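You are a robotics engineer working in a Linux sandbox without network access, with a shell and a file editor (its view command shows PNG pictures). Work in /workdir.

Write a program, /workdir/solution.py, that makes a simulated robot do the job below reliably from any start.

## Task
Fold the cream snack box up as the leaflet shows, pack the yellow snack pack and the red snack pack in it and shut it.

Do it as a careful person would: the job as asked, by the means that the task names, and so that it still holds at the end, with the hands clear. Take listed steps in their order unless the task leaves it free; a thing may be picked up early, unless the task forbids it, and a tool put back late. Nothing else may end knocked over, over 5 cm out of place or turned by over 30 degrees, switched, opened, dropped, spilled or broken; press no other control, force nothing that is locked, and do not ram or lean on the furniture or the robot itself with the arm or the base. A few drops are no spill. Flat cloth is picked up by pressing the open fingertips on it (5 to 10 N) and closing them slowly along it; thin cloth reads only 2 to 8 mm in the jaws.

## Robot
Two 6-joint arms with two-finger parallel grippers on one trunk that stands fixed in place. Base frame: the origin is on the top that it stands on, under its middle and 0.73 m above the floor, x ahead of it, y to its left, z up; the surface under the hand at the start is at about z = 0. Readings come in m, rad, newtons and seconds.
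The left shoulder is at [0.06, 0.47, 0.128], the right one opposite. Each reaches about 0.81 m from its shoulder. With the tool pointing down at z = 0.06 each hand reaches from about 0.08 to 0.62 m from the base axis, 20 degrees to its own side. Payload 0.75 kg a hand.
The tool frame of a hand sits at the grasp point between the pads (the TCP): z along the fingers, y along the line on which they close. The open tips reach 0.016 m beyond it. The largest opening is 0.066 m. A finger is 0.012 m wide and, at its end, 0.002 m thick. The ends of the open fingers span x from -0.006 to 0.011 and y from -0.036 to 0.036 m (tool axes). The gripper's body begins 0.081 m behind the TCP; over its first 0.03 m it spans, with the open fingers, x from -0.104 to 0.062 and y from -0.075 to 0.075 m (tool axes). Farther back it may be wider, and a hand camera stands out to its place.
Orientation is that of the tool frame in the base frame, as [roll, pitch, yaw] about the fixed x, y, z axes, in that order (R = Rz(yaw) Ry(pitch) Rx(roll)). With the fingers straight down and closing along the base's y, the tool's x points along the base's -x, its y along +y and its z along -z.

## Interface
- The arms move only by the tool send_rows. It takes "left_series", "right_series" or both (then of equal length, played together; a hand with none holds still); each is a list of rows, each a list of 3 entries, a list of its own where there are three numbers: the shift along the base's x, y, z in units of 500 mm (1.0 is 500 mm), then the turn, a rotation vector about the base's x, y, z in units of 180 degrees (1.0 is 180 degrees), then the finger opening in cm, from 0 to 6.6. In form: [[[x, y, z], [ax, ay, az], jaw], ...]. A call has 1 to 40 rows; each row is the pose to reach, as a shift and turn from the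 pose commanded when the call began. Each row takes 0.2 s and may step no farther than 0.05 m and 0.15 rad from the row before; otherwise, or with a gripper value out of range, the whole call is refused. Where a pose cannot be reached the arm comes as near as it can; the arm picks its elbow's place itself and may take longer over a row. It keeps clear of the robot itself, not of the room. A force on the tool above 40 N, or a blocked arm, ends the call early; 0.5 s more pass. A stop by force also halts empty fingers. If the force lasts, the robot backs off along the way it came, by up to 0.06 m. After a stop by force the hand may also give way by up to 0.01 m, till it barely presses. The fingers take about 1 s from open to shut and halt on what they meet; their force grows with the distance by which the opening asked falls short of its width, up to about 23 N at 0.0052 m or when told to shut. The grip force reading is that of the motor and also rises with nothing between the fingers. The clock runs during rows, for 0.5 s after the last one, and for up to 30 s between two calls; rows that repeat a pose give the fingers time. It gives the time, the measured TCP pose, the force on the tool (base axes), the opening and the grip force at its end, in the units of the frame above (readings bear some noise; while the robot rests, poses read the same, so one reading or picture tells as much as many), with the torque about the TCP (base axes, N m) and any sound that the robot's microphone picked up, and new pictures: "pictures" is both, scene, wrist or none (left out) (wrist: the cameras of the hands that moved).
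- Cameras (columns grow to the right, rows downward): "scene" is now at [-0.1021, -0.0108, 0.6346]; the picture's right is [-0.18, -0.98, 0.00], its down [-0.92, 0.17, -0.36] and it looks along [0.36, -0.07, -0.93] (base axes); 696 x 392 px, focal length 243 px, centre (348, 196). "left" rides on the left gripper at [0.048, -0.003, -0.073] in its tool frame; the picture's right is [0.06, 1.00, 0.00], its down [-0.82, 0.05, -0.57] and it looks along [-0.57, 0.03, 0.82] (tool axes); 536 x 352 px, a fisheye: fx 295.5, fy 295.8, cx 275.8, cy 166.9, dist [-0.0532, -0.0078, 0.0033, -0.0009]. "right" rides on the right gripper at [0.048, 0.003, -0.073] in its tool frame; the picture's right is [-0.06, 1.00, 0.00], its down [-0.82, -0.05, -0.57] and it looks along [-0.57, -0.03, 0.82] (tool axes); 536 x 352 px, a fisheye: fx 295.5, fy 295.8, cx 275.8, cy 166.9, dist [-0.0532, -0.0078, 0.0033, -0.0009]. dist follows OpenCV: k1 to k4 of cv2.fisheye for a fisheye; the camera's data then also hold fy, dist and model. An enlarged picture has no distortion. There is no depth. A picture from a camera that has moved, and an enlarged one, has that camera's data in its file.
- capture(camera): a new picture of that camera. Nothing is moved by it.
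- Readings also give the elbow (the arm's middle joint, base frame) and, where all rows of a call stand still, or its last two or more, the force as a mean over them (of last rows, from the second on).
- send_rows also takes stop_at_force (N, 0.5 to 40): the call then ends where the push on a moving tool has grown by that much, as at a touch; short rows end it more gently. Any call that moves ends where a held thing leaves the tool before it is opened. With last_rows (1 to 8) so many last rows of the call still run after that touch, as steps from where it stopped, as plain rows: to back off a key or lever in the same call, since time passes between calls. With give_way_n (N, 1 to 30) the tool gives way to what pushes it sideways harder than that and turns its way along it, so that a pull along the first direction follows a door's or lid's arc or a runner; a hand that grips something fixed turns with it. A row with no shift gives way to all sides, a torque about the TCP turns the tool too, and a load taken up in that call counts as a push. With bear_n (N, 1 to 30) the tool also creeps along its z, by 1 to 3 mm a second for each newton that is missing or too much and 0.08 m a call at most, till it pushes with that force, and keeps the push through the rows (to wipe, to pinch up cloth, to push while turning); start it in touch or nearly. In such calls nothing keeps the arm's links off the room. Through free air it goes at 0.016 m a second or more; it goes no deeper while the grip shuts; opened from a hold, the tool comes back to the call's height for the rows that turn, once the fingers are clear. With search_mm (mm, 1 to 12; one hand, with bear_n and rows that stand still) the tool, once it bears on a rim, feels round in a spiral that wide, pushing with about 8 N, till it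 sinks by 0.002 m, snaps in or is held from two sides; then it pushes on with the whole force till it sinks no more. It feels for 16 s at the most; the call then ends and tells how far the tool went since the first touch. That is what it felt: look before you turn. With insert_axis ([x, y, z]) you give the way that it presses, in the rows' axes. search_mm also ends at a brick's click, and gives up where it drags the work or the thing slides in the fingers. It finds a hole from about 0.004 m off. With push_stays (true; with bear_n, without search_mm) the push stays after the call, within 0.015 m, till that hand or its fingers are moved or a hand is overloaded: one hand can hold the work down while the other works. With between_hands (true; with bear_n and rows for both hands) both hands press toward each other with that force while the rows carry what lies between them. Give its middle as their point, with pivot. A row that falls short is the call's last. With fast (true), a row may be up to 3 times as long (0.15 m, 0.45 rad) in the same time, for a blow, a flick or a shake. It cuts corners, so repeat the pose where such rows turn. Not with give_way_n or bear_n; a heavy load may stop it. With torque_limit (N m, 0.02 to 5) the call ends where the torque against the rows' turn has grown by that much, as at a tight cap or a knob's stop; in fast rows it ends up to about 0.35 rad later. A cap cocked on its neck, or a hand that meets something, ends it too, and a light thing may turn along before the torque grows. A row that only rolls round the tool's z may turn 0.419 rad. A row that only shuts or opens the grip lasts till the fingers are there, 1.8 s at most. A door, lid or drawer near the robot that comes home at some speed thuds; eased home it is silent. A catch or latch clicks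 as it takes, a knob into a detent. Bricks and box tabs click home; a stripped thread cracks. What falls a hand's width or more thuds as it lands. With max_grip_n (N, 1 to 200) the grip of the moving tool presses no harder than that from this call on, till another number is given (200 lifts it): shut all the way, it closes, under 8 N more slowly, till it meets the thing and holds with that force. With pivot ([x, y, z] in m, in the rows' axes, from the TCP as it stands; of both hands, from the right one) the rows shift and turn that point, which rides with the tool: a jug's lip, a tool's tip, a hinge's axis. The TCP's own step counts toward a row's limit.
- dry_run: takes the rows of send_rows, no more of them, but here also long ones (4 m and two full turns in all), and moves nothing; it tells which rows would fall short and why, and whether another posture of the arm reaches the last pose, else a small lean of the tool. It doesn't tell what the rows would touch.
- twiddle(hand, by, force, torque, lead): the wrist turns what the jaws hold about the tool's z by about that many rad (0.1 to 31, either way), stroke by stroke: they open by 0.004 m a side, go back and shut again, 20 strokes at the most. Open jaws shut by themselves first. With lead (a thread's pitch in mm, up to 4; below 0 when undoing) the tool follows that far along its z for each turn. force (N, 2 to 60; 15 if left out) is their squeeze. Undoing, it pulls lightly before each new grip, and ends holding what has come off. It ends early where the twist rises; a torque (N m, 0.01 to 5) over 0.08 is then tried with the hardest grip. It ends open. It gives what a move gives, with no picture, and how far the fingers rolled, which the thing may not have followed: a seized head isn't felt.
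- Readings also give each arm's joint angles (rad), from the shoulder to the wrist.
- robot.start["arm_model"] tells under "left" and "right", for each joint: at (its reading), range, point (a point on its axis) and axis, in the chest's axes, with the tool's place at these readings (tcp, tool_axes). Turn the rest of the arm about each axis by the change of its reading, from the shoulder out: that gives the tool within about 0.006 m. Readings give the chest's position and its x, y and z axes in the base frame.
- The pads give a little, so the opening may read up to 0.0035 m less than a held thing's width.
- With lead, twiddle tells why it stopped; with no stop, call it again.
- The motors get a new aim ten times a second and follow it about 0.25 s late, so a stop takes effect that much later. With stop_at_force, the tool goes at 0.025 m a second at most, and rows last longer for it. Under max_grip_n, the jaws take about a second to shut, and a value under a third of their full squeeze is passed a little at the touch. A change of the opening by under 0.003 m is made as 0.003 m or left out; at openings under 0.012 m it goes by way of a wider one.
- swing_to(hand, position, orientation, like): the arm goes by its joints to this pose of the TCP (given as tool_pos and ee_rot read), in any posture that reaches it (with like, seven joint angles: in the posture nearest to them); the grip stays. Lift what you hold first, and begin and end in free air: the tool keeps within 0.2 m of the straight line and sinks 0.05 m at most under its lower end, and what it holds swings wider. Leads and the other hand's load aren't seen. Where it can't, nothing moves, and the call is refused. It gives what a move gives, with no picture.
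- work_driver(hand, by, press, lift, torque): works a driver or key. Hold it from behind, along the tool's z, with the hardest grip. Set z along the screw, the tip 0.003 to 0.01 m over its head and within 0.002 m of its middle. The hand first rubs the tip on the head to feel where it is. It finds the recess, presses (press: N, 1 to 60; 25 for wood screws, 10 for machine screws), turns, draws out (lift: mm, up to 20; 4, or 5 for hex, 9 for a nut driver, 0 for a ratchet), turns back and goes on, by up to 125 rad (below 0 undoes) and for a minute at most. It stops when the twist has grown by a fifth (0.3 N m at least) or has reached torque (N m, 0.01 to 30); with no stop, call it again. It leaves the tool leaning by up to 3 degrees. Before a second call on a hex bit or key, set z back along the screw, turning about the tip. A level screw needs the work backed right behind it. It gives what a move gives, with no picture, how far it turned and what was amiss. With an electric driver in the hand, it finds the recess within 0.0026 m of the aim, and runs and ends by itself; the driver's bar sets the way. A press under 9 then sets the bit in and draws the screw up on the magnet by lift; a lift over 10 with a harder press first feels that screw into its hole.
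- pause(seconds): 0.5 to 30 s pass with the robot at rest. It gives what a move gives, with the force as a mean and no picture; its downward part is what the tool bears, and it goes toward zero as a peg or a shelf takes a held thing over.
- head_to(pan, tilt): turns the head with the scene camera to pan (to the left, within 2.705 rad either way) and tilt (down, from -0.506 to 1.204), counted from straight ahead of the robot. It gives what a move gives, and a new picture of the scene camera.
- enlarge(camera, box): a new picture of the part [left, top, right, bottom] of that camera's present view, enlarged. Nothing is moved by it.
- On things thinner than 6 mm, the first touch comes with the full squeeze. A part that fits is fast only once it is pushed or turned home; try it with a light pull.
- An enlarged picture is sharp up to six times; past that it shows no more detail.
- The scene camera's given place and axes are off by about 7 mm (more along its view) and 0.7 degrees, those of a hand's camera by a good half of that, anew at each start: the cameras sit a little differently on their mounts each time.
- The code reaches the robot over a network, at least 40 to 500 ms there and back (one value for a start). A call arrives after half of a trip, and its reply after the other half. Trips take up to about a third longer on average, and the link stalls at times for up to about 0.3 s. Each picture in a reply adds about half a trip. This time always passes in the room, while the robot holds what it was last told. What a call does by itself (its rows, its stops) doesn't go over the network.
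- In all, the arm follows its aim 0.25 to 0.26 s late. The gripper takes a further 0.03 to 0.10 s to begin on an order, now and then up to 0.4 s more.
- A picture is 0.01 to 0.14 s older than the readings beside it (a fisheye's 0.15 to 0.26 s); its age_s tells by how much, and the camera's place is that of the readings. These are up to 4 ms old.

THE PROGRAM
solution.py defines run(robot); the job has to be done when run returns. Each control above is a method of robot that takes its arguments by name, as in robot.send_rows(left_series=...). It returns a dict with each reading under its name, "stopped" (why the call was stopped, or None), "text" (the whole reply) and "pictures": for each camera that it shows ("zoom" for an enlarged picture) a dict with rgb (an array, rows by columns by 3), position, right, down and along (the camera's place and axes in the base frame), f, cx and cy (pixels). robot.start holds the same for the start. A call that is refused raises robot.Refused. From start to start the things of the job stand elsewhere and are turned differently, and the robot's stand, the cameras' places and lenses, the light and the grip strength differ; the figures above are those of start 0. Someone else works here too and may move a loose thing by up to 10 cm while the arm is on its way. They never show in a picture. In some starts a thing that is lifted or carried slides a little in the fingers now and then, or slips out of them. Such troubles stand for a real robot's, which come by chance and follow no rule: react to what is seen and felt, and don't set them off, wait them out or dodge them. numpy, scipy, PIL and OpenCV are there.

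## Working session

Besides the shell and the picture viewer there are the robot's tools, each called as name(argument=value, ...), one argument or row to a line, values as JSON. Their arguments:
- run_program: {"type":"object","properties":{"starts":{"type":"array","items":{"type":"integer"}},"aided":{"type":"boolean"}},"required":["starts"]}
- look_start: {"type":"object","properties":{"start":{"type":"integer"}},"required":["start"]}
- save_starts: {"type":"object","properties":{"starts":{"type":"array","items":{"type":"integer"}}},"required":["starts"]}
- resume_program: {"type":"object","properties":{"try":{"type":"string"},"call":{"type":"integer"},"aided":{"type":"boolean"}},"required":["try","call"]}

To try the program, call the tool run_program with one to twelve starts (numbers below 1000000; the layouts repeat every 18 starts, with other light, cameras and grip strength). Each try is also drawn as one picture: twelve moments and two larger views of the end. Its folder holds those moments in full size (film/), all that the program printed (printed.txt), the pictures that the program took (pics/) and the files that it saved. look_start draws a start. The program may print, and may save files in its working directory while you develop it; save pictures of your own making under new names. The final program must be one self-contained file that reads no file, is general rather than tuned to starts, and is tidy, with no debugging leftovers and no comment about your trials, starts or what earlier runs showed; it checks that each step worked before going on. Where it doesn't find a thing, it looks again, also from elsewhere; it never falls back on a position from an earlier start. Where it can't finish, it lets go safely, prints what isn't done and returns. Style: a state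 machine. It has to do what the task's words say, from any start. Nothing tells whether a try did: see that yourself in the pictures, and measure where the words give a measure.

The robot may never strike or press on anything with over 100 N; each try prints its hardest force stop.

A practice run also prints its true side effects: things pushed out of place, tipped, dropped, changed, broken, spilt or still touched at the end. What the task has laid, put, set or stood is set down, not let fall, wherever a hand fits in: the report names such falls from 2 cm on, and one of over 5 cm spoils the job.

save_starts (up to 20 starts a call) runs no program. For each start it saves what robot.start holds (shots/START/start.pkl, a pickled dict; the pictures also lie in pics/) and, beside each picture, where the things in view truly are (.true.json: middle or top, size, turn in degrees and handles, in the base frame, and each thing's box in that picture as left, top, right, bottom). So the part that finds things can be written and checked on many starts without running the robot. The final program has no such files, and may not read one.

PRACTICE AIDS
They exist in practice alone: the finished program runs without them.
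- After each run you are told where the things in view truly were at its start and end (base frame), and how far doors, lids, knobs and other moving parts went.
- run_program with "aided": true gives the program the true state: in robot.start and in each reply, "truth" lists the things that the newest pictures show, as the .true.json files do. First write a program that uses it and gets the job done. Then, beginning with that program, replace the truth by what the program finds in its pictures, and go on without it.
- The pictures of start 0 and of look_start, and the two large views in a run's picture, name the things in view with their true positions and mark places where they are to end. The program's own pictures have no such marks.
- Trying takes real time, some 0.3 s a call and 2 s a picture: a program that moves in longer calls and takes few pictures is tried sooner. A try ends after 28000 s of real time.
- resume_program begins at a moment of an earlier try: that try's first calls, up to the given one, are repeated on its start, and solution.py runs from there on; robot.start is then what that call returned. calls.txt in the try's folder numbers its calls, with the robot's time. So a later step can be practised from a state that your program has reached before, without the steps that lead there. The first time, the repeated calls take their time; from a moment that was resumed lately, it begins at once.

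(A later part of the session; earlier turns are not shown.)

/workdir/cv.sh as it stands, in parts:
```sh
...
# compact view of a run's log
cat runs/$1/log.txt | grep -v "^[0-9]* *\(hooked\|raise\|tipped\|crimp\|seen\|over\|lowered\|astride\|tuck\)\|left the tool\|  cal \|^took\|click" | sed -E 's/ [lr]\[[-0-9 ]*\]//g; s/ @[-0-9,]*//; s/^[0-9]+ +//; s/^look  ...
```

```bash
cd /workdir && export OMP_NUM_THREADS=1 OPENBLAS_NUM_THREADS=1; ls runs/092_start107/film; python dev/lk.py 2 runs/092_start107/look0156.pkl runs/092_start107/look0174.pkl; cat src/f_hands.py; cat dev/hook.py
```

```text
00_0s.png
01_656s.png
02_977s.png
03_1147s.png
04_1310s.png
05_1380s.png
06_1491s.png
07_1581s.png
08_1642s.png
09_1691s.png
10_1725s.png
11_1751s.png
0156 (392, 696, 3) 3.4s 0174 (392, 696, 3) 2.3s 

# ---------------------------------------------------------------- what the hands do

PARKED = np.array([0, -.1, 1.4, 0, 1.8, 0])
JOINT_STEP = np.array([.1, .09, .1, .14, .14, .14])
HOLD_FORCE = 20


def finger(R, width=0., side=None):
    """The four corners of a fingertip from the hand's point, and the edges that rise from them.

    Shut, both fingers count as one; of open ones, that on the given side.
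    """
    faces = ((-2 * MM, -.445), (2 * MM, .445))
    if width:
        faces = np.sign(R[:, 1] @ side) * np.array([(width / 2 - .75 * MM, .0875), (width / 2 + 1.25 * MM, .445)])
    corners = np.array([(x * 6 * MM, y, 0) for x in (1, -1) for y, _ in faces])
    edges = np.array([(x * .36, slope, -1) for x in (1, -1) for _, slope in faces])
    return corners @ R.T, edges @ R.T


def behind_edge(panel, along, tip, outward, depth, short=0.):
    """Where the hand is when its finger, `depth` past the free edge, bears on the panel from outside."""
    corners, edges = tip
    slope = -(edges @ outward) / edges[:, 2]
    i = np.argmax(slope - .02 * corners[:, 2] / MM)
    flank = unit(Z - outward * slope[i])
    down = flank if flank @ panel.inner > 0 else panel.out
    return panel.at(along, panel.high[1] - short, -CARD / 2) - down * depth - corners[i]


def behind_face(panel, along, out, tip):
    """Where the hand is when its fingertip is over this point of the outer face and bears on it."""
    p = panel.at(along, out) - tip[0].mean(0)
    return p + panel.inner * short_of(panel, p, tip)


def short_of(panel, p, tip):
    """How far a finger of the hand at p is from the panel's outer face."""
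    corners, edges = tip
    local = ((p + corners + edges * np.arange(0, 70, 2)[:, None, None] * MM).reshape(-1, 3) - panel.origin) @ panel.axes
    over = np.all((local[:, :2] > panel.low) & (local[:, :2] < panel.high), 1)
    return -local[over if over.any() else slice(4), 2].max() - CARD / 2


def sole(tip):
    """How far the lowest corner of a fingertip lies under the hand's point."""
    return -tip[0][:, 2].min()


def arm_spheres(arm, readings, width):
    return spheres(arm.side, readings + arm.offset, width) + arm.shift


def spread_over(items, count):
    return [items[i] for i in np.linspace(0, len(items) - 1, count).astype(int)]


class Hands:
    """Moves that the steps are made of."""

    def __init__(self, world):
        self.world, self.rig = world, world.rig

    def hazard(self, arm, path, width, beside):
        """What it costs to take an arm through these joint angles, past the box and the other arm's spheres."""
        at, sheets = arm_spheres(arm, path, max(width, arm.width)), self.world.sheets()
        guard = own_room(spheres(arm.side, path, max(width, arm.width)))
        gaps = [guard, room(at, self.world.but() + sheets), headroom(at), *(between(at, other) for other in beside)]
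        costs = crowding(np.min(gaps, 0), .05) + 10 * (guard < 5 * MM) + (5 * np.maximum(strain(path) - .9, 0)) ** 2 + .015
        return costs[1:].sum(0) + 10 * crossings(at, sheets)

    def route(self, arm, goal, width, beside):
        """The joint angles along a clear route through free air: the best of a few plain ones, improved by trial."""
        start, chance = arm.joints_for(arm.p, arm.R), np.random.default_rng(0)

        def raised(q, by):
            return q - np.array([0, 1, -.3, 0, -.3, 0]) * by

        def path(vias):
            stops = [start, *vias, goal]
            return np.vstack([start] + [np.linspace(a, b, int(np.ceil(np.abs((b - a) / JOINT_STEP).max())) + 1)[1:]
                                        for a, b in zip(stops, stops[1:])])

        def cheapest_of(routes):
            return min(((self.hazard(arm, path(vias), width, beside), np.array(vias)) for vias in routes), key=lambda pair: pair[0])

        cost, vias = cheapest_of([[raised(start, a), raised(goal, b)] for a, b in itertools.product((0, .25, .5), repeat=2)]
                                 + [[raised(start, a), np.r_[waist, PARKED[1:]], raised(goal, b)]
                                    for a, b, waist in itertools.product((0, .25), (0, .25), (start[0], goal[0]))])
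        for spread in np.geomspace(.3, .08, 14):
            if cost > 1.5:
                nudges = chance.normal(0, spread, (10, *vias.shape)) * (chance.random((10, len(vias), 1)) < .6)
                cost, vias = cheapest_of([vias, *vias + nudges])
        return np.vstack([path(vias)[1:], goal])

    def travel(self, goals):
        """Take arms to their joint angles and openings; together, unless they would come too near each other."""
        ends = {arm: [arm_spheres(arm, *end) for end in ((arm.joints(), arm.width), goals.get(arm)) if end] for arm in self.rig.arms}
        paths = {arm: self.route(arm, *goal, ends[self.rig.other(arm)]) for arm, goal in goals.items()}
        turns = [[arm] for arm in paths]
        if len(paths) == 2:
            times = np.arange(max(map(len, paths.values())))
            gaps = between(*(arm_spheres(arm, path[np.minimum(times, len(path) - 1)], OPEN) for arm, path in paths.items()))
            turns = [list(paths)] if gaps.min() > min(.05, gaps[0], gaps[-1]) - 4 * MM else turns
        for arms in turns:
            for arm in arms:
                arm.bias = np.zeros(6)
            self.rig.move({arm: [Way(*arm.pose_at(q), goals[arm][1], np.zeros(3)) for q in paths[arm]] for arm in arms}, step=None)

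    def reach(self, ways):
        """Bring each hand through free air to its way."""
        self.travel({arm: (arm.joints_for(way.p, way.R), way.width or 0.) for arm, way in ways.items()})

    def park(self):
        """Put the arms out of the head camera's way; after a stop, tell the robot anew where they are to be."""
        self.travel({arm: (PARKED, arm.width) for arm in self.rig.arms if np.abs(arm.joints_for(arm.p, arm.R) - PARKED).max() > 1e-4})
        for arm in self.rig.arms:
            if arm.unsure:
                arm.swing(PARKED)

    def press(self, arm, p, force, tip=None):
        """Set a fingertip down with the hand over the surface point p; tell how much too high it reads."""
        p = p + Z * sole(tip or finger(arm.R))
        arm.move([Way(p + Z * 8 * MM), Way(p + Z * 3 * MM), Way(p, force=-Z * force)])
        for _ in range(4):
            if arm.felt()[2] > .6 * force:
                return arm.pose()[0][2] - p[2]
            arm.go(arm.p - Z * 2.5 * MM)
        raise Retry('the fingertips met nothing')

    def lift_off(self, *arms):
        ways = {}
        for arm in arms:
            p, height, arm.bias = arm.pose()[0], HOVER, np.zeros(6)
            while height > .01 and strain(arm.joints_for(p + Z * height, arm.R)) > .9:
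                height -= .01
            ways[arm] = [Way(p + Z * 3 * MM, force=np.zeros(3)), Way(p + Z * height)]
        if ways:
            self.rig.move(ways)

    def leave(self, *arms):
        self.lift_off(*arms)
        self.park()

    def way_out(self, arm):
        """The point to which a hand gets away best in a straight line."""
        p, other = arm.pose()[0], self.rig.other(arm)
        ways = unit(np.vstack([ROUND[ROUND[:, 2] >= 0], -arm.R[:, 2], Z - arm.R[:, 2]]))
        path = arm.joints_for(np.linspace(p, p + ways * .08, 9), arm.R)
        costs = self.hazard(arm, path, arm.width, [arm_spheres(other, other.joints(), other.width)])
        return p + ways[np.argmin(costs - 2 * ways[:, 2] + 2 * ways @ arm.R[:, 2])] * .08

    def withdraw(self):
        """Let go of whatever the hands are at, draw them back and park them; a move that fails is passed over."""
        moves = (lambda arm: arm.go(arm.pose()[0], force=np.zeros(3)),
                 lambda arm: arm.go(width=min(OPEN, arm.opening() + .016) if arm.opening() > MM else 0., max_grip_n=200),
                 lambda arm: arm.move([Way(arm.p + Z * 4 * MM), Way(self.way_out(arm))]))
        for move, arm in itertools.product(moves, [arm for arm in self.rig.arms if arm.pose()[0][2] < .22]):
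            with contextlib.suppress(Retry):
                move(arm)
        try:
            self.park()
        except Retry:
            for arm in self.rig.arms:
                arm.swing(PARKED)


class Step(Hands):
    """A piece of work on the box as it now stands: its `roles`, the angles `expected` after it, and how to `play` it."""

    roles, expected, movable = (), {}, True

    def __init__(self, world):
        super().__init__(world)
        self.box = world.box

    @staticmethod
    def jointly(lead, helper):
        return 0.

    def cast(self, R=np.eye(3), t=np.zeros(3), bound=np.inf):
        """The cost of the step and the hands' parts in it, were the box turned and shifted like this."""
        return cast(self.world, self.roles, R, t, bound, self.jointly)

    def through(self, names, keys, step=5):
        """The box at short steps while the named creases go from their present angles through the keys."""
        keys = np.array([[self.box.angles[name] for name in names], *keys], float)
        rows = [np.linspace(a, b, int(np.abs(b - a).sum() / step) + 2)[1:] for a, b in zip(keys, keys[1:])]
        return [self.box.bent(dict(zip(names, row))) for row in np.vstack([keys[:1], *rows])]

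    def held(self, lead, xs, ys, best=(0, 0), weight=.1, push=np.zeros(3), panels=('floor',)):
        """The leading role, and that of a hand which holds flat card down at one of these spots, and pushes along it."""
        (tools, costs), packs = POKERS, [self.world.things[colour][0] for colour in self.world.packed()]
        strokes = [((x, y), [Key(spot, box, force=push - Z * HOLD_FORCE) for box in lead.boxes], tools,
                    costs + weight * np.hypot(x - best[0], y - best[1]) / 50 + crowding(room(hand_spheres(spot, tools, 0.), packs), .012))
                   for x in xs for y in ys for spot in [self.box.at(x, y, 3)]]
        return lead, Role(strokes, 0., panels)

    def take_up(self, hold, pusher, over):
        """Bring both hands over their places and hold the box down."""
        spot = self.box.at(*hold.label, 3)
        self.reach({hold.arm: Way(spot, hold.R).raised(), pusher: over})
        self.world.confirm()
        self.press(hold.arm, spot, HOLD_FORCE)


# ---- dev hook: logs truth against estimates, keeps snapshots
import traceback as _tb, time as _t, pickle as _p, base64 as _b
np.set_printoptions(precision=1,suppress=True,linewidth=200)
LOG=open('log.txt','w');T0=_t.time()
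def log(*a): print(*a,file=LOG,flush=True)
SHORT={'left side':'LS','right side':'RS','left front ear':'LF','right front ear':'RF','left back ear':'LB','right back ear':'RB','front wall':'F','wall top':'T','inner wall':'I','back wall':'B','lid':'L','lid flap':'P','left lid wing':'LW','right lid wing':'RW'}
class D: n=0;time={};T={};A={};fresh={};shown={};notes=();snap=None;until=None;gauge=None;job=None;quiet=False;steps=0
def _truth(r):
    for x in r.get('truth',[]):
        D.T[x['name']]=x
        if 'now' in x: D.A[x['name'][16:]]=D.fresh[x['name'][16:]]=x['now']
_call=Rig.call
def _counted(s,name,**k):
    t=_t.time()
    try: r=_call(s,name,**k)
    except Retry: D.n+=1;raise
    D.time[name]=D.time.get(name,0)+_t.time()-t
    D.n+=1
    if name in('capture','enlarge','head_to'): _truth(r)
    if r.get('stopped'): log('!!',D.n,r['stopped'][:110],'<',*[f.name+str(f.lineno) for f in _tb.extract_stack()[-6:-2] if f.name not in('move','go','_snapped','work')])
    for l in r['text'].split('\n'):
        if 'click' in l or 'out of reach' in l or 'thud' in l: log('TEXT',D.n,l[:110])
    return r
Rig.call=_counted
def _peek(w):
    if D.T: w.rig.call('capture',camera='scene')
def _leave(s,*arms):
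    s.lift_off(*arms)
    if arms and getattr(s,'expected',None): D.fresh={};_peek(s.world)
    s.park()
Hands.leave=_leave
def _state(w):
    b=D.T.get('cream snack box');o=[]
    for k in SHORT:
        e=w.box.angles[k];t=D.fresh.get(k);v=e if t is None else t
        if abs(v-D.shown.get(k,0))>1.5 or (t is not None and abs(e-t)>3.5):
            o.append(SHORT[k]+('%.0f?'%e if t is None else '%.0f'%t+('(%.0f)'%e if abs(e-t)>2 else '')));D.shown[k]=v
    o.append('@%d,%d,%d'%(*w.box.centre[:2]*1e3,np.degrees(wrap(w.box.yaw))))
    if b: o.append('e%d,%d,%.1f'%(*((w.box.centre-b['centre'])[:2]*1e3).round(),np.degrees(wrap(w.box.yaw-np.radians(b['yaw']))))+(' tilt%d'%b['tilt'] if b['tilt']>1 else ''))
    return ' '.join(o)
_look=World.look;_fit=fit_box;FITS=[]
def fit_box(view,guess,loose,held=None):
    b=_fit(view,guess,loose,held);FITS[:]=[None]*len(FITS)+[(view,)];return b
def _logged(w,expected=None,*more,_look=lambda w,e:_look(w)):
    FITS.clear();t=_t.time();before=w.box;spots=dict(w.spots);expected=expected or dict(w.pending)
    try: _look(w,expected,*more)
    finally:
        t=_t.time()-t;n=D.n;v=FITS[-1][0]
        log(n,'  look',_state(w),'%.2f'%Outline(v,w.box).share(v)[0],'x%d'%len(FITS) if len(FITS)>2 else '',*['%s moved'%k for k in spots if w.spots[k] is not spots[k]])
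        _p.dump(dict(pic={k:x for k,x in v.picture.items() if k!='rgb'},png=cv2.imencode('.png',v.rgb)[1],p=v.p,R=v.R,free=cv2.imencode('.png',v.free)[1],before=before.state(),expected=expected,est=w.box.state(),T=dict(D.T),fresh=dict(D.fresh),A=dict(D.A),t=t),open('look%04d.pkl'%n,'wb'));D.fresh={};FITS.clear()
World.look=_logged
_follow=World.follow
World.follow=lambda w,g,l:_logged(w,{k:g.angles[k] for k in l},g,l,_look=lambda w,e,g,l:_follow(w,g,l))
def _note(s,tag,a):
    if tag.split()[0] in D.notes or type(s).__name__ in D.notes:
        p=a.pose()[0];R=s.box.R.T;D.fresh={};x=''
        if D.T and getattr(s,'expected',None):
            _peek(s.world);x=' '.join('%s%.0f'%(SHORT[k],D.fresh[k]) for k in s.expected if k in D.fresh)
        log(D.n,'   ',tag,a.side[0],R@(p-s.box.centre)*1e3,'e',R@(p-a.p)*1e3,'F',R@-a.felt(),'w%.0f'%(a.opening()*1e3),x)
Hands.note=_note
def _told(s,name,step,cost,parts,shift):
    nm=type(step).__name__+' '+SHORT.get(name,name)
    if shift: g=shift[0].goal;nm='%s for %s to %d,%d,%d%s'%(type(shift[0]).__name__,nm,*g.centre[:2]*1e3,np.degrees(wrap(g.yaw)),'b%d'%(np.linalg.norm(shift[0].bow)*1e3) if shift[0].bow.any() else '');parts=shift[1]
    log(D.n,nm,'%.1f'%cost,*['%s%s'%(p.arm.side[0],np.round(step.box.R.T@p.R[:,2]*10).astype(int)[:2]) for p in parts or []])
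Job.told=_told
def _snap(j):
    w=j.world
    return dict(n=D.n,state=j.state,shifts=j.shifts,last=None,tries={(k[0].__name__,k[1]):v for k,v in j.tries.items()},box=w.box.state(),things=w.things,spots=w.spots,edges=w.edges,mount=w.mount,A=D.A,
      arms=[{k:v for k,v in vars(a).items() if k!='rig'} for a in j.rig.arms])
_work=Job.work
def _snapped(j):
    _p.dump(_snap(j),open('snap%04d.pkl'%D.n,'wb'));D.steps+=1
    if D.until and D.until(j): log('UNTIL');return 'done'
    return _work(j)
Job.work=_snapped
_sight=World.sight;_cal=calibrate;SI=[]
def _sighted(w,arm):
    r=_sight(w,arm);SI.append((arm.side,r));_p.dump(SI,open('sights.pkl','wb'));return r
World.sight=_sighted
MISS={}
def calibrate(arm,sights):
    m=_cal(arm,sights);MISS[arm.side]=m;return m
_calib=Job.calibrate
def _calibrated(j):
    r=_calib(j)
    if r!='calibrate':
        for a in j.rig.arms: log('  cal',a.side[0],len(j.visited[a.side]),'off',np.degrees(a.offset),'shift',a.shift*1e3,'cam',a.mount[:3]*1e3,'miss',MISS[a.side].mean().round(1),MISS[a.side].max().round(1))
    return r
Job.calibrate=_calibrated
_survey=Job.survey
def _surveyed(j):
    r=_survey(j);w=j.world;o=[]
    for k,n in(('box leaflet','leaflet'),('small board','board'),('red snack pack','red'),('yellow snack pack','yellow')):
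        c=w.spots[n]*[1,1,0] if n in w.spots else w.things[n][0][0] if n in w.things else None
        o.append(n[0]+(' none' if c is None else '%d,%d'%(*c[:2]*1e3,)+('e%d'%(np.linalg.norm((c-D.T[k]['centre'])[:2])*1e3) if k in D.T else '')))
    log(D.n,'survey',_state(w),*o,'edges',[round(e[1],2) for e in w.edges[1:]]);return r
Job.survey=_surveyed
_print=print
def print(*a,**k):
    if 'file' not in k: _print(D.n,'PRINT',*a,file=LOG,flush=True)
    _print(*a,**k)
_init=Job.__init__
def _resumed(j,world):
    _init(j,world);D.job=j;_truth(j.rig.robot.start)
    if D.snap:
        s=_p.loads(_b.b64decode(D.snap));w=world;D.n=s['n'];D.A=s['A'];j.state=s['state'];j.shifts=s['shifts'];j.tries.update({(globals()[k[0]],k[1]):v for k,v in s['tries'].items()})
        w.box=Box.of(s['box']);w.things,w.spots,w.edges,w.mount=s['things'],s['spots'],s['edges'],s['mount'];D.shown=dict(w.box.angles)
        for a,v in zip(j.rig.arms,s['arms']): vars(a).update(v)
        w.look()
Job.__init__=_resumed
_run=run
def run(robot):
    try: _run(robot)
    finally:
        if D.job and D.T and D.job.world.box:
            log('END',D.job.state,' '.join('%s%.0f'%(SHORT[k],D.A[k]) for k in SHORT if k in D.A))
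        log('took %.0fs, %d calls, clock %.0f'%(_t.time()-T0,D.n,D.job.rig.reply['clock']),{k:int(v) for k,v in D.time.items()})
```

View /workdir/runs/092_start107/film.png

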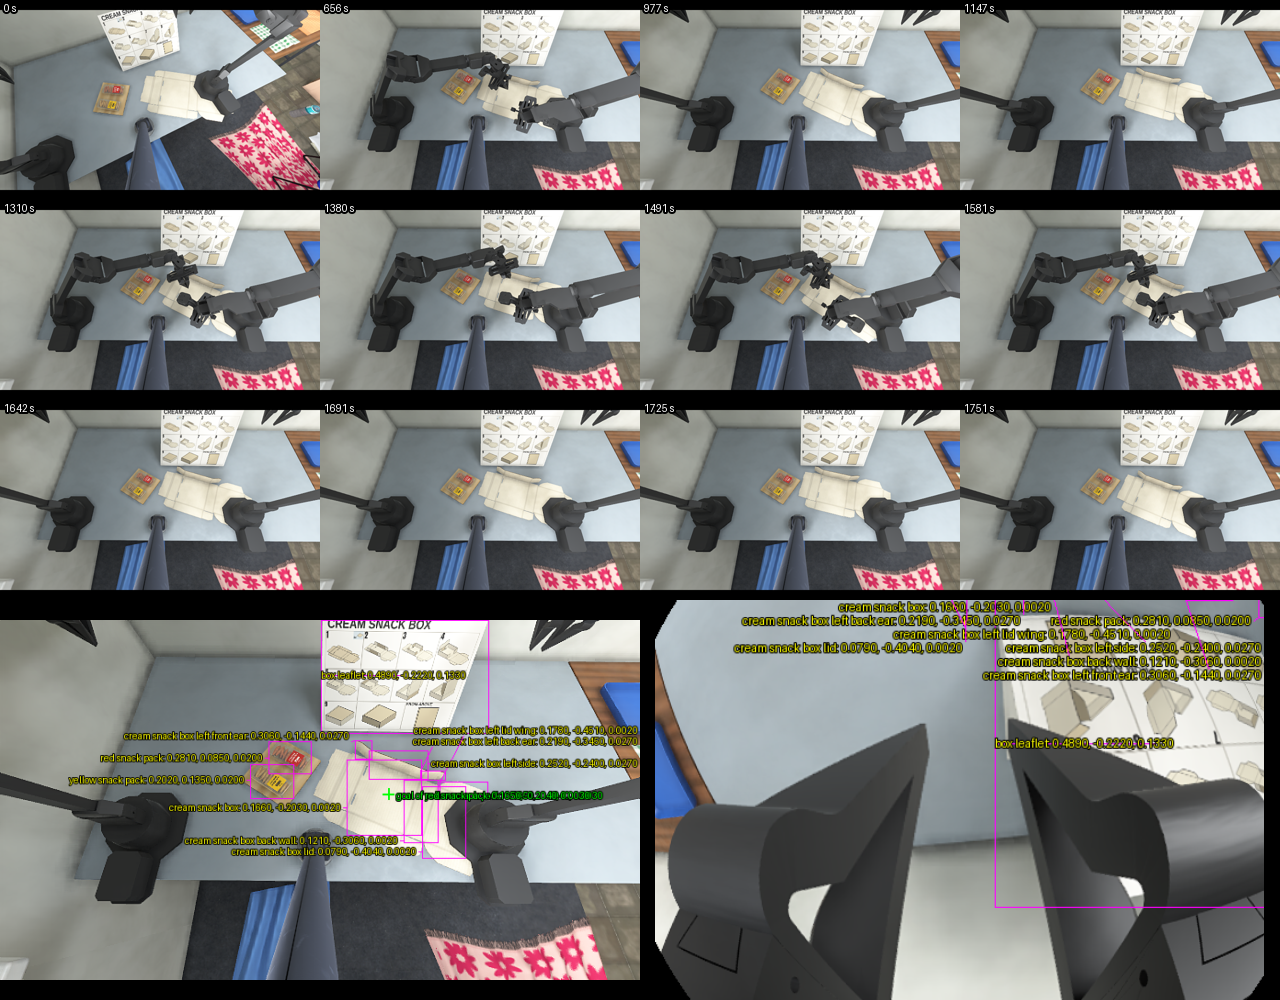

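```bash
cd /workdir && cat src/b_rig.py
```

```text
# ---------------------------------------------------------------- moving the arms

OPEN, HOVER = .066, .07


class Way:
    """A pose of a hand, its opening, and the force that it is to push with there."""

    def __init__(self, p=None, R=None, width=None, force=None):
        self.p, self.R, self.width, self.force = p, R, width, force

    def raised(self, height=HOVER):
        return Way(self.p + Z * height, self.R, self.width)


class Arm:
    """One arm, driven in true coordinates: offsets, sag, friction and spring are fed forward."""

    def __init__(self, rig, side):
        self.rig, self.side = rig, side
        self.offset, self.shift, self.mount = np.zeros(6), np.zeros(3), np.zeros(6)
        self.width, self.tried = self.opening(), []
        self.forget()
        self.halted()

    def reading(self):
        r = self.rig.reply
        R = Rotation.from_euler('xyz', r[self.side + '_ee_rot']).as_matrix()
        return np.array(r[self.side + '_tool_pos']), R

    def joints(self):
        p, R = self.reading()
        return solve(self.side, p + R[:, 2] * TIP, R)

    def pose_at(self, q):
        *_, p, R = links(self.side, q + self.offset)
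        return p + self.shift, R

    def joints_for(self, p, R):
        return solve(self.side, p - self.shift, R) - self.offset

    def pose(self):
        return self.pose_at(self.joints())

    def opening(self):
        return self.rig.reply[self.side + '_grip_width']

    def felt(self):
        return np.array(self.rig.reply[self.side + '_ft_force'])

    def droop(self, q):
        """By how much the joints sag under the arm's weight, and by how much friction holds them back."""
        elbow, wrist, tip, _ = links(self.side, q)
        elbow, wrist, tip = (np.array([elbow, wrist, tip]) - SHOULDER[self.side]) @ [np.cos(q[0]), np.sin(q[0]), 0]
        return np.radians([[0, 2.55 * wrist, .25 + 1.15 * (tip - elbow), 0, 1.2 * (tip - wrist), 0],
                           [.2, max(.2, 1.55 * wrist - .05), .46, .19, .17, .32]])

    def aim(self, q):
        *_, p, R = links(self.side, q)
        return p - R[:, 2] * TIP, R

    def halted(self):
        """After a stop the robot aims at the pose that it then measured; unless it bears on something, the arm has sagged since."""
        q = self.joints()
        sag, friction = self.droop(q)
        sunk = np.sign(sag) * np.maximum(np.abs(sag) - friction, 0) * (self.force[2] > -5)
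        self.sent, self.unsure = self.aim(q - sunk), True

    def forget(self):
        self.p, self.R = self.pose()
        self.force, self.bias, self.heading = np.zeros(3), np.zeros(6), np.zeros(6)

    def swing(self, q):
        """Let the robot take the arm to these joint angles by its own way; after that its aim is known again."""
        p, R = self.command(q, np.zeros(3))
        self.rig.call('swing_to', hand=self.side, position=p.tolist(), like=np.insert(q, 2, 0).tolist(),
                      orientation=Rotation.from_matrix(R).as_euler('xyz').tolist())
        (self.p, self.R), self.sent, self.unsure = self.pose_at(q), (p, R), False

    def command(self, q, force):
        sag, friction = self.droop(q)
        return self.aim(q - sag + friction * self.heading + spring(self.side, q, force) + self.bias)

    def rows(self, ways, step):
        rows, last = [], self.joints_for(self.p, self.R)
        for way in ways:
            p, R, width, force = (old if new is None else new for old, new in zip(
                (self.p, self.R, self.width, self.force), (way.p, way.R, way.width, way.force)))
            rotation = rotvec(R @ self.R.T)
            n = 1 if step is None else int(max(np.linalg.norm(p - self.p) / step, np.linalg.norm(rotation) / .1,
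                                               np.linalg.norm(force - self.force) / 8) - 1e-6) + 1
            for t in np.arange(1, n + 1) / n:
                q = self.joints_for(self.p + (p - self.p) * t, matrix(rotation * t) @ self.R)
                self.heading = np.clip(self.heading + (q - last) / np.radians(.15), -1, 1)
                rows.append((*self.command(q, self.force + (force - self.force) * t),
                             self.width + (width - self.width) * t if width else 0.))
                last = q
            self.p, self.R, self.width, self.force = p, R, width, force
        return rows

    def move(self, ways, **options):
        return self.rig.move({self: ways}, **options)

    def go(self, p=None, R=None, width=None, force=None, **options):
        return self.move([Way(p, R, width, force)], **options)

    def settle(self, tolerance=1.5 * MM, tries=3):
        """Take out what the joints still lack of the commanded pose."""
        for _ in range(tries):
            if np.linalg.norm(self.pose()[0] - self.p) < tolerance:
                break
            error = self.joints_for(self.p, self.R) - self.joints()
            off = np.abs(error) > np.radians(.08)
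            self.bias = np.clip(self.bias + .7 * error * off, -.05, .05)
            self.heading = np.where(off, np.sign(error), self.heading)
            self.go()


class Rig:
    """The robot: both arms and the latest readings."""

    def __init__(self, robot):
        self.robot, self.reply, self.clicks = robot, robot.start, 0
        self.left, self.right = self.arms = Arm(self, 'left'), Arm(self, 'right')

    def other(self, arm):
        return self.right if arm is self.left else self.left

    def call(self, name, **arguments):
        try:
            reply = getattr(self.robot, name)(**arguments)
        except self.robot.Refused as refusal:
            raise Retry(f'the robot refused: {refusal}') from refusal
        if 'left_tool_pos' in reply:
            self.reply = reply
        self.clicks += 'click' in reply['text']
        return reply

    def move(self, ways, step=.02, carrying=False, **options):
        """Play ways of one arm or both; with step None, row for row as they are given.

        Card that leaves the fingers halts both arms; unless `carrying`, they then go on from there.
        """
        planned = {arm: arm.rows(ways[arm], step) if arm in ways else [(*arm.sent, arm.width)] for arm in self.arms}
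        goals = [{arm: path[min(i, len(path) - 1)] for arm, path in planned.items()}
                 for i in range(max(map(len, planned.values())))]
        for _ in range(len(goals) + 20):
            rows = self.short_steps(goals)
            batch, goals = rows[:20], rows[20:]
            reply = self.call('send_rows', **options, **{arm.side + '_series': [
                [((p - arm.sent[0]) / .5).tolist(), (rotvec(R @ arm.sent[1].T) / np.pi).tolist(),
                 float(np.clip(width * 100, 0, 6.6))] for p, R, width in (row[arm] for row in batch)] for arm in self.arms})
            stop, short = reply['stopped'] or '', [arm for arm in ways if f'{arm.side} hand out of reach' in reply['text']]
            for arm in self.arms:
                arm.sent = batch[-1][arm][:2]
                if stop or arm in short:
                    arm.halted()
            if 'left the tool' in stop and not (carrying or short):
                row = re.search(r'row (\d+)', stop)
                goals = batch[min(int(row[1]) if row else 0, len(batch) - 1):] + goals
            elif stop or short:
                break
            elif not goals:
                return reply
        for arm in self.arms:
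            arm.forget()
        raise Retry(stop or 'a pose was out of reach')

    @staticmethod
    def short_steps(goals):
        rows, last = [], {arm: arm.sent for arm in goals[0]}
        for goal in goals:
            change = {arm: (p - last[arm][0], rotvec(R @ last[arm][1].T)) for arm, (p, R, _) in goal.items()}
            n = int(max(max(np.linalg.norm(s) / .048, np.linalg.norm(r) / .145) for s, r in change.values())) + 1
            rows += [{arm: (last[arm][0] + shift * t, matrix(rotation * t) @ last[arm][1], goal[arm][2])
                      for arm, (shift, rotation) in change.items()} for t in np.arange(1, n + 1) / n]
            last = goal
        return rows
```

```bash
cd /workdir && for d in runs/08[0-9]_* runs/09*_*; do [ -f $d/log.txt ] && echo -n "$(basename $d): " && grep -A1 -h "^[0-9]* Raise .* a little" $d/log.txt | grep -v '^--' | sed -E 's/^[0-9]+ +//; s/Raise (l|r)[a-z]* side a little ([0-9.]+)/\1/; s/look //; s/ e-?[0-9].*//; s/ +/ /g' | tr '\n' ' ' | cut -c1-420; echo; done 2>/dev/null | grep -v '^$' | cut -c1-430
```

```text
080_start0: 
080_start12: 
080_start13: 
080_start3: 
080_start5: 
080_start7: 
082_start1: l r[1 0] l[1 3] hooked r [-117.9 34.8 4.4] e [3. 0.8 0.6] F [17. 1.8 -4.5] w52 LS0 r r[-1 -3] l[2 5] hooked r [118.6 36.4 6.8] e [-2.7 2.1 0.6] F [-15.7 0.3 -4.8] w52 RS0 r r[-1 0] l[1 3] hooked r [117.8 35.7 4.2] e [-2.3 1.7 0.4] F [-18. 2. -5.9] w52 RS5 
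082_start10: l r[ 1 -3] l[0 6] hooked r [-118.9 36. 7.5] e [2.3 1.8 0.8] F [20.1 1.1 -6.2] w52 LS0 
082_start11: 
082_start16: l r[ 1 -3] l[0 6] hooked r [-118.2 37.6 6.3] e [3.1 3.3 0.9] F [ 18.5 1.1 -10.2] w52 LS-0 l r[1 0] l[0 3] hooked r [-117.3 36.6 3.8] e [3.1 2.6 0.8] F [17.9 2.3 -8.5] w52 LS2 r r[-1 -3] l[-2 5] hooked r [117.8 37.2 6.1] e [-3.4 2.9 0.7] F [-18.8 -2. -5.9] w52 RS0 
082_start17: 
082_start18: 
082_start2: 
082_start23: r l[-1 0] r[-2 5] hooked l [116.4 47.1 4. ] e [-4.6 1.1 1. ] F [-18.7 -1.4 -6.6] w53 RS0 l l[1 0] r[0 6] hooked l [-118. 35.1 3.9] e [3. 1.1 0.7] F [ 17.4 -2.1 -10.6] w53 LS0 
082_start31: l l[1 5] r[-5 1] !! 105 stopped in row 4 (left hand): the arm was blocked (hand on something outside); the commanded pose is now the m < play1536 push1527 l l[1 3] r[-3 -1] !! 135 stopped in row 3 (left hand): the arm was blocked (hand on something outside); the commanded pose is now the m < play1536 push1527 l l[1 0] r[-3 -1] !! 156 stopped in row 4 (left hand): the arm was blocked (hand on something outside); th
082_start4: l r[1 0] l[-1 6] hooked r [-117.2 34. 6.5] e [3.8 0. 1.3] F [18. 2.3 -3.5] w53 LS0 r r[-1 0] l[1 6] hooked r [118.2 -5.3 4. ] e [-2.8 0.7 1.2] F [-17.2 0.5 -6.3] w53 RS0 
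082_start6: 
082_start9: 
083_start10: 
083_start11: l r[1 0] l[-1 5] LS10 LW-0(-6) @95,-191,163 r r[-1 -3] l[0 3] @195,-175,156 r r[-1 -3] l[0 3] @204,-173,163 r r[-1 -3] l[1 3] @213,-172,169 r r[-2 0] l[1 3] @220,-170,173 
083_start17: r l[-1 0] r[3 0] @176,-227,112 r l[-1 3] r[ 0 -3] RS2 @178,-227,110 l r[1 0] l[2 5] @187,-243,-130 l r[1 0] l[2 5] @180,-245,-133 l r[1 0] l[2 5] LS8 RB-41 @174,-248,-137 
083_start19: l r[1 0] l[1 3] LS5 @112,-165,158 r r[-1 0] l[1 3] RS6(4) @251,-65,175 r r[-2 -3] l[3 2] RS27 @256,-64,178 
083_start34: l r[1 0] l[0 6] !! 127 stopped in row 4 (left hand): the force on the tool passed its limit at 40 N (the readings are from after the < play1550 push1537 l r[ 1 -3] l[0 6] !! 146 stopped in row 5 (left hand): the force on the tool passed its limit at 40 N (the readings are from after the < play1550 push1537 l r[2 0] l[0 6] LS11 @73,-198,173 r r[-1 0] l[2 5] RS5 @175,-188,172 
083_start9: l r[ 1 -3] l[1 5] LS6 @112,-202,-168 r r[-1 -3] l[0 3] @166,-164,153 r r[-1 -3] l[0 6] @176,-162,159 r r[-1 -3] l[1 3] @185,-159,166 r r[-1 0] l[2 5] RS3 @191,-158,170 
084_start27: l r[1 0] l[1 3] LS4 @110,-199,-170 l r[ 1 -3] l[1 6] LS9 @104,-201,-171 r r[-1 0] l[3 4] RS12 @106,-201,-171 
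084_start28: l r[2 0] l[0 3] @58,-187,179 l r[ 1 -3] l[0 6] !! 148 stopped in row 3 (left hand): the force on the tool passed its limit at 40 N (the readings are from after the < play1580 push1567 l r[1 0] l[-4 4] LS10 @145,-178,160 r r[-1 0] l[1 6] @178,-191,164 r r[-2 0] l[1 5] @184,-189,168 r r[-1 0] l[2 5] !! 299 stopped in row 4 (left hand): the force on the tool passed its limit at 40 N (the readings are from after the <
084_start30: l r[1 0] l[-1 5] LS4 @113,-268,165 r r[-2 0] l[3 5] @139,-202,-176 r r[-1 0] l[3 5] RS12 @141,-202,-176 l r[1 0] l[1 3] LS10 @96,-190,-172 
084_start37: l r[1 0] l[1 3] LS8 @109,-173,159 r r[-1 0] l[1 3] RS4(0) @226,-135,171 r r[-2 -3] l[1 3] RS12 @233,-132,175 
084_start41: r l[-2 0] r[-6 5] @113,234,-16 r l[-2 0] r[-5 5] RS9 @103,237,-13 l l[1 0] r[1 6] LS3(0) @187,165,33 l l[2 0] r[0 3] LS12 @194,165,29 
084_start49: l r[1 0] l[1 3] LS7 @78,-198,-171 r r[-1 0] l[3 5] @118,-216,-175 r r[-2 0] l[2 5] @136,-215,179 r r[-1 0] l[3 5] @143,-216,-175 r r[-2 0] l[2 5] RS6 @125,-214,177 
086_start21: l r[1 0] l[-3 5] LS9 @114,-187,148 r r[-1 0] l[3 5] @151,-177,153 r r[-1 -3] l[0 3] RS3 @160,-177,158 
086_start22: l r[1 0] l[1 3] LS2(0) LW0(-8) @76,-205,163 l r[ 1 -3] l[1 5] LS12 LW0(-8) @72,-205,161 r r[-1 0] l[2 5] RS5 @166,-210,174 
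086_start26: l l[1 0] r[-1 3] LS7 @230,129,6 r r[-1 0] l[ 0 -3] RS0(6) @217,138,-93 
086_start32: l l[1 0] r[-3 0] LS0(-4) @162,76,-67 l l[1 0] r[-3 1] !! 140 stopped in row 3 (left hand): the force on the tool passed its limit at 47 N (the readings are from after the < play1577 push1568 l l[2 0] r[-2 -2] !! 158 stopped in row 3 (left hand): the force on the tool passed its limit at 45 N (the readings are from after the < play1577 push1568 l l[1 0] r[-1 -3] LS3(0) @163,75,-66 r r[-1 0] l[6 0] RS7 @186,149,-115
086_start52: l r[1 0] l[0 3] LS5 @80,-203,174 r r[-1 0] l[1 6] RS3 @163,-196,163 r r[-1 -3] l[-1 3] RS6 @170,-194,167 
086_start67: r r[-1 0] l[3 5] @105,-213,-178 r r[-1 0] l[3 5] RS12 @107,-213,-177 l r[1 0] l[0 6] @74,-196,179 l r[1 0] l[4 6] @60,-196,177 l r[1 0] l[3 7] @48,-194,174 l r[2 0] l[2 5] LS4(0) RS86 @64,-215,172 
087_start29: l r[1 0] l[-1 3] LS9 @88,-176,161 r r[-1 0] l[0 6] RS3(0) @205,-164,158 r r[-2 0] l[-1 3] RS14 @211,-165,161 
087_start36: l r[1 0] l[1 5] LS6 @123,-218,-171 r r[-1 0] l[0 3] RS6 @210,-160,-177 
087_start38: l r[1 0] l[-1 3] @90,-197,157 l r[2 0] l[-1 3] @88,-197,155 l r[1 0] l[-2 5] LS11 @85,-196,153 r r[-1 0] l[1 5] @167,-187,167 r r[-2 0] l[1 3] @175,-186,171 r r[-1 0] l[2 5] @181,-185,176 r r[-1 0] l[2 5] RS8 @185,-186,178 
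087_start40: l r[1 0] l[1 3] L0(9) LW0(-10) @79,-197,164 l r[2 0] l[1 3] L-0(9) LW0(-12) @97,-201,161 l r[1 0] l[-1 3] LS3 LW0(-12) @84,-206,151 l r[1 0] l[1 3] LS13 @116,-203,169 r r[-1 0] l[3 5] RS9 @157,-202,-174 
087_start43: l r[1 0] l[0 3] LS5 @126,-197,-178 r r[-1 0] l[0 3] @200,-172,-176 r r[-2 0] l[2 3] RS12 @206,-169,-172 
087_start85: l r[1 0] l[0 3] LS4 @78,-191,-174 l r[ 1 -3] l[0 3] LS7 @71,-189,-177 r r[-1 0] l[3 5] @110,-209,-174 r r[-1 0] l[1 6] RS13 @112,-209,-174 
091_start116: 
091_start122: 
091_start133: 
091_start134: 
091_start149: 
091_start152: 
092_start103: r r[-1 0] l[3 5] @109,-214,-174 r r[-1 0] l[3 5] RS11 @113,-214,-173 l r[1 0] l[0 3] LS5 @102,-211,177 l r[ 1 -3] l[0 3] LS9 @98,-212,176 
092_start107: l r[1 0] l[-3 5] LS7 @153,-202,146 r r[-1 0] l[0 6] @161,-201,151 r r[-1 0] l[0 6] @169,-201,155 r r[-1 0] l[1 6] @178,-201,160 r r[-2 0] l[1 5] @186,-200,165 r r[-1 0] l[1 6] @187,-198,161 r r[-2 0] l[1 5] @195,-197,165 r r[-1 0] l[1 6] @188,-198,161 r r[-2 0] l[1 5] @196,-197,165 r r[-1 0] l[2 5] @202,-196,169 r r[-2 0] l[0 6] @186,-210,152 r r[-1 0] l[0 6] @195,-210,158 r r[-2 0] l[1 6] @203,-209,162 r r[-1 0]
092_start110: l r[1 0] l[-1 3] LS4 @85,-186,157 l r[ 1 -3] l[-1 3] LS12 @82,-186,156 r r[-1 0] l[-1 3] @202,-165,174 r r[-2 0] l[1 3] RS12(10) @207,-164,177 
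092_start112: l r[1 0] l[1 3] LS3 @105,-211,160 l r[ 1 -3] l[1 3] LS10 @102,-211,159 r r[-1 0] l[1 3] RS3(5) @184,-189,179 
092_start134: l l[1 0] r[-1 3] @234,128,7 l l[1 0] r[-2 5] LS13 @237,129,6 r l[-1 0] r[1 3] RS6 @190,114,18 
092_start149: r l[-2 0] r[-6 5] !! 112 stopped in row 11 (right hand): the force on the tool passed its limit at 42 N (the readings are from after th < play1612 _leave2491 park1444 travel1436 r l[-1 0] r[1 3] RS7 @126,185,-13 l l[1 0] r[-1 3] LS10 @125,187,-13 
```

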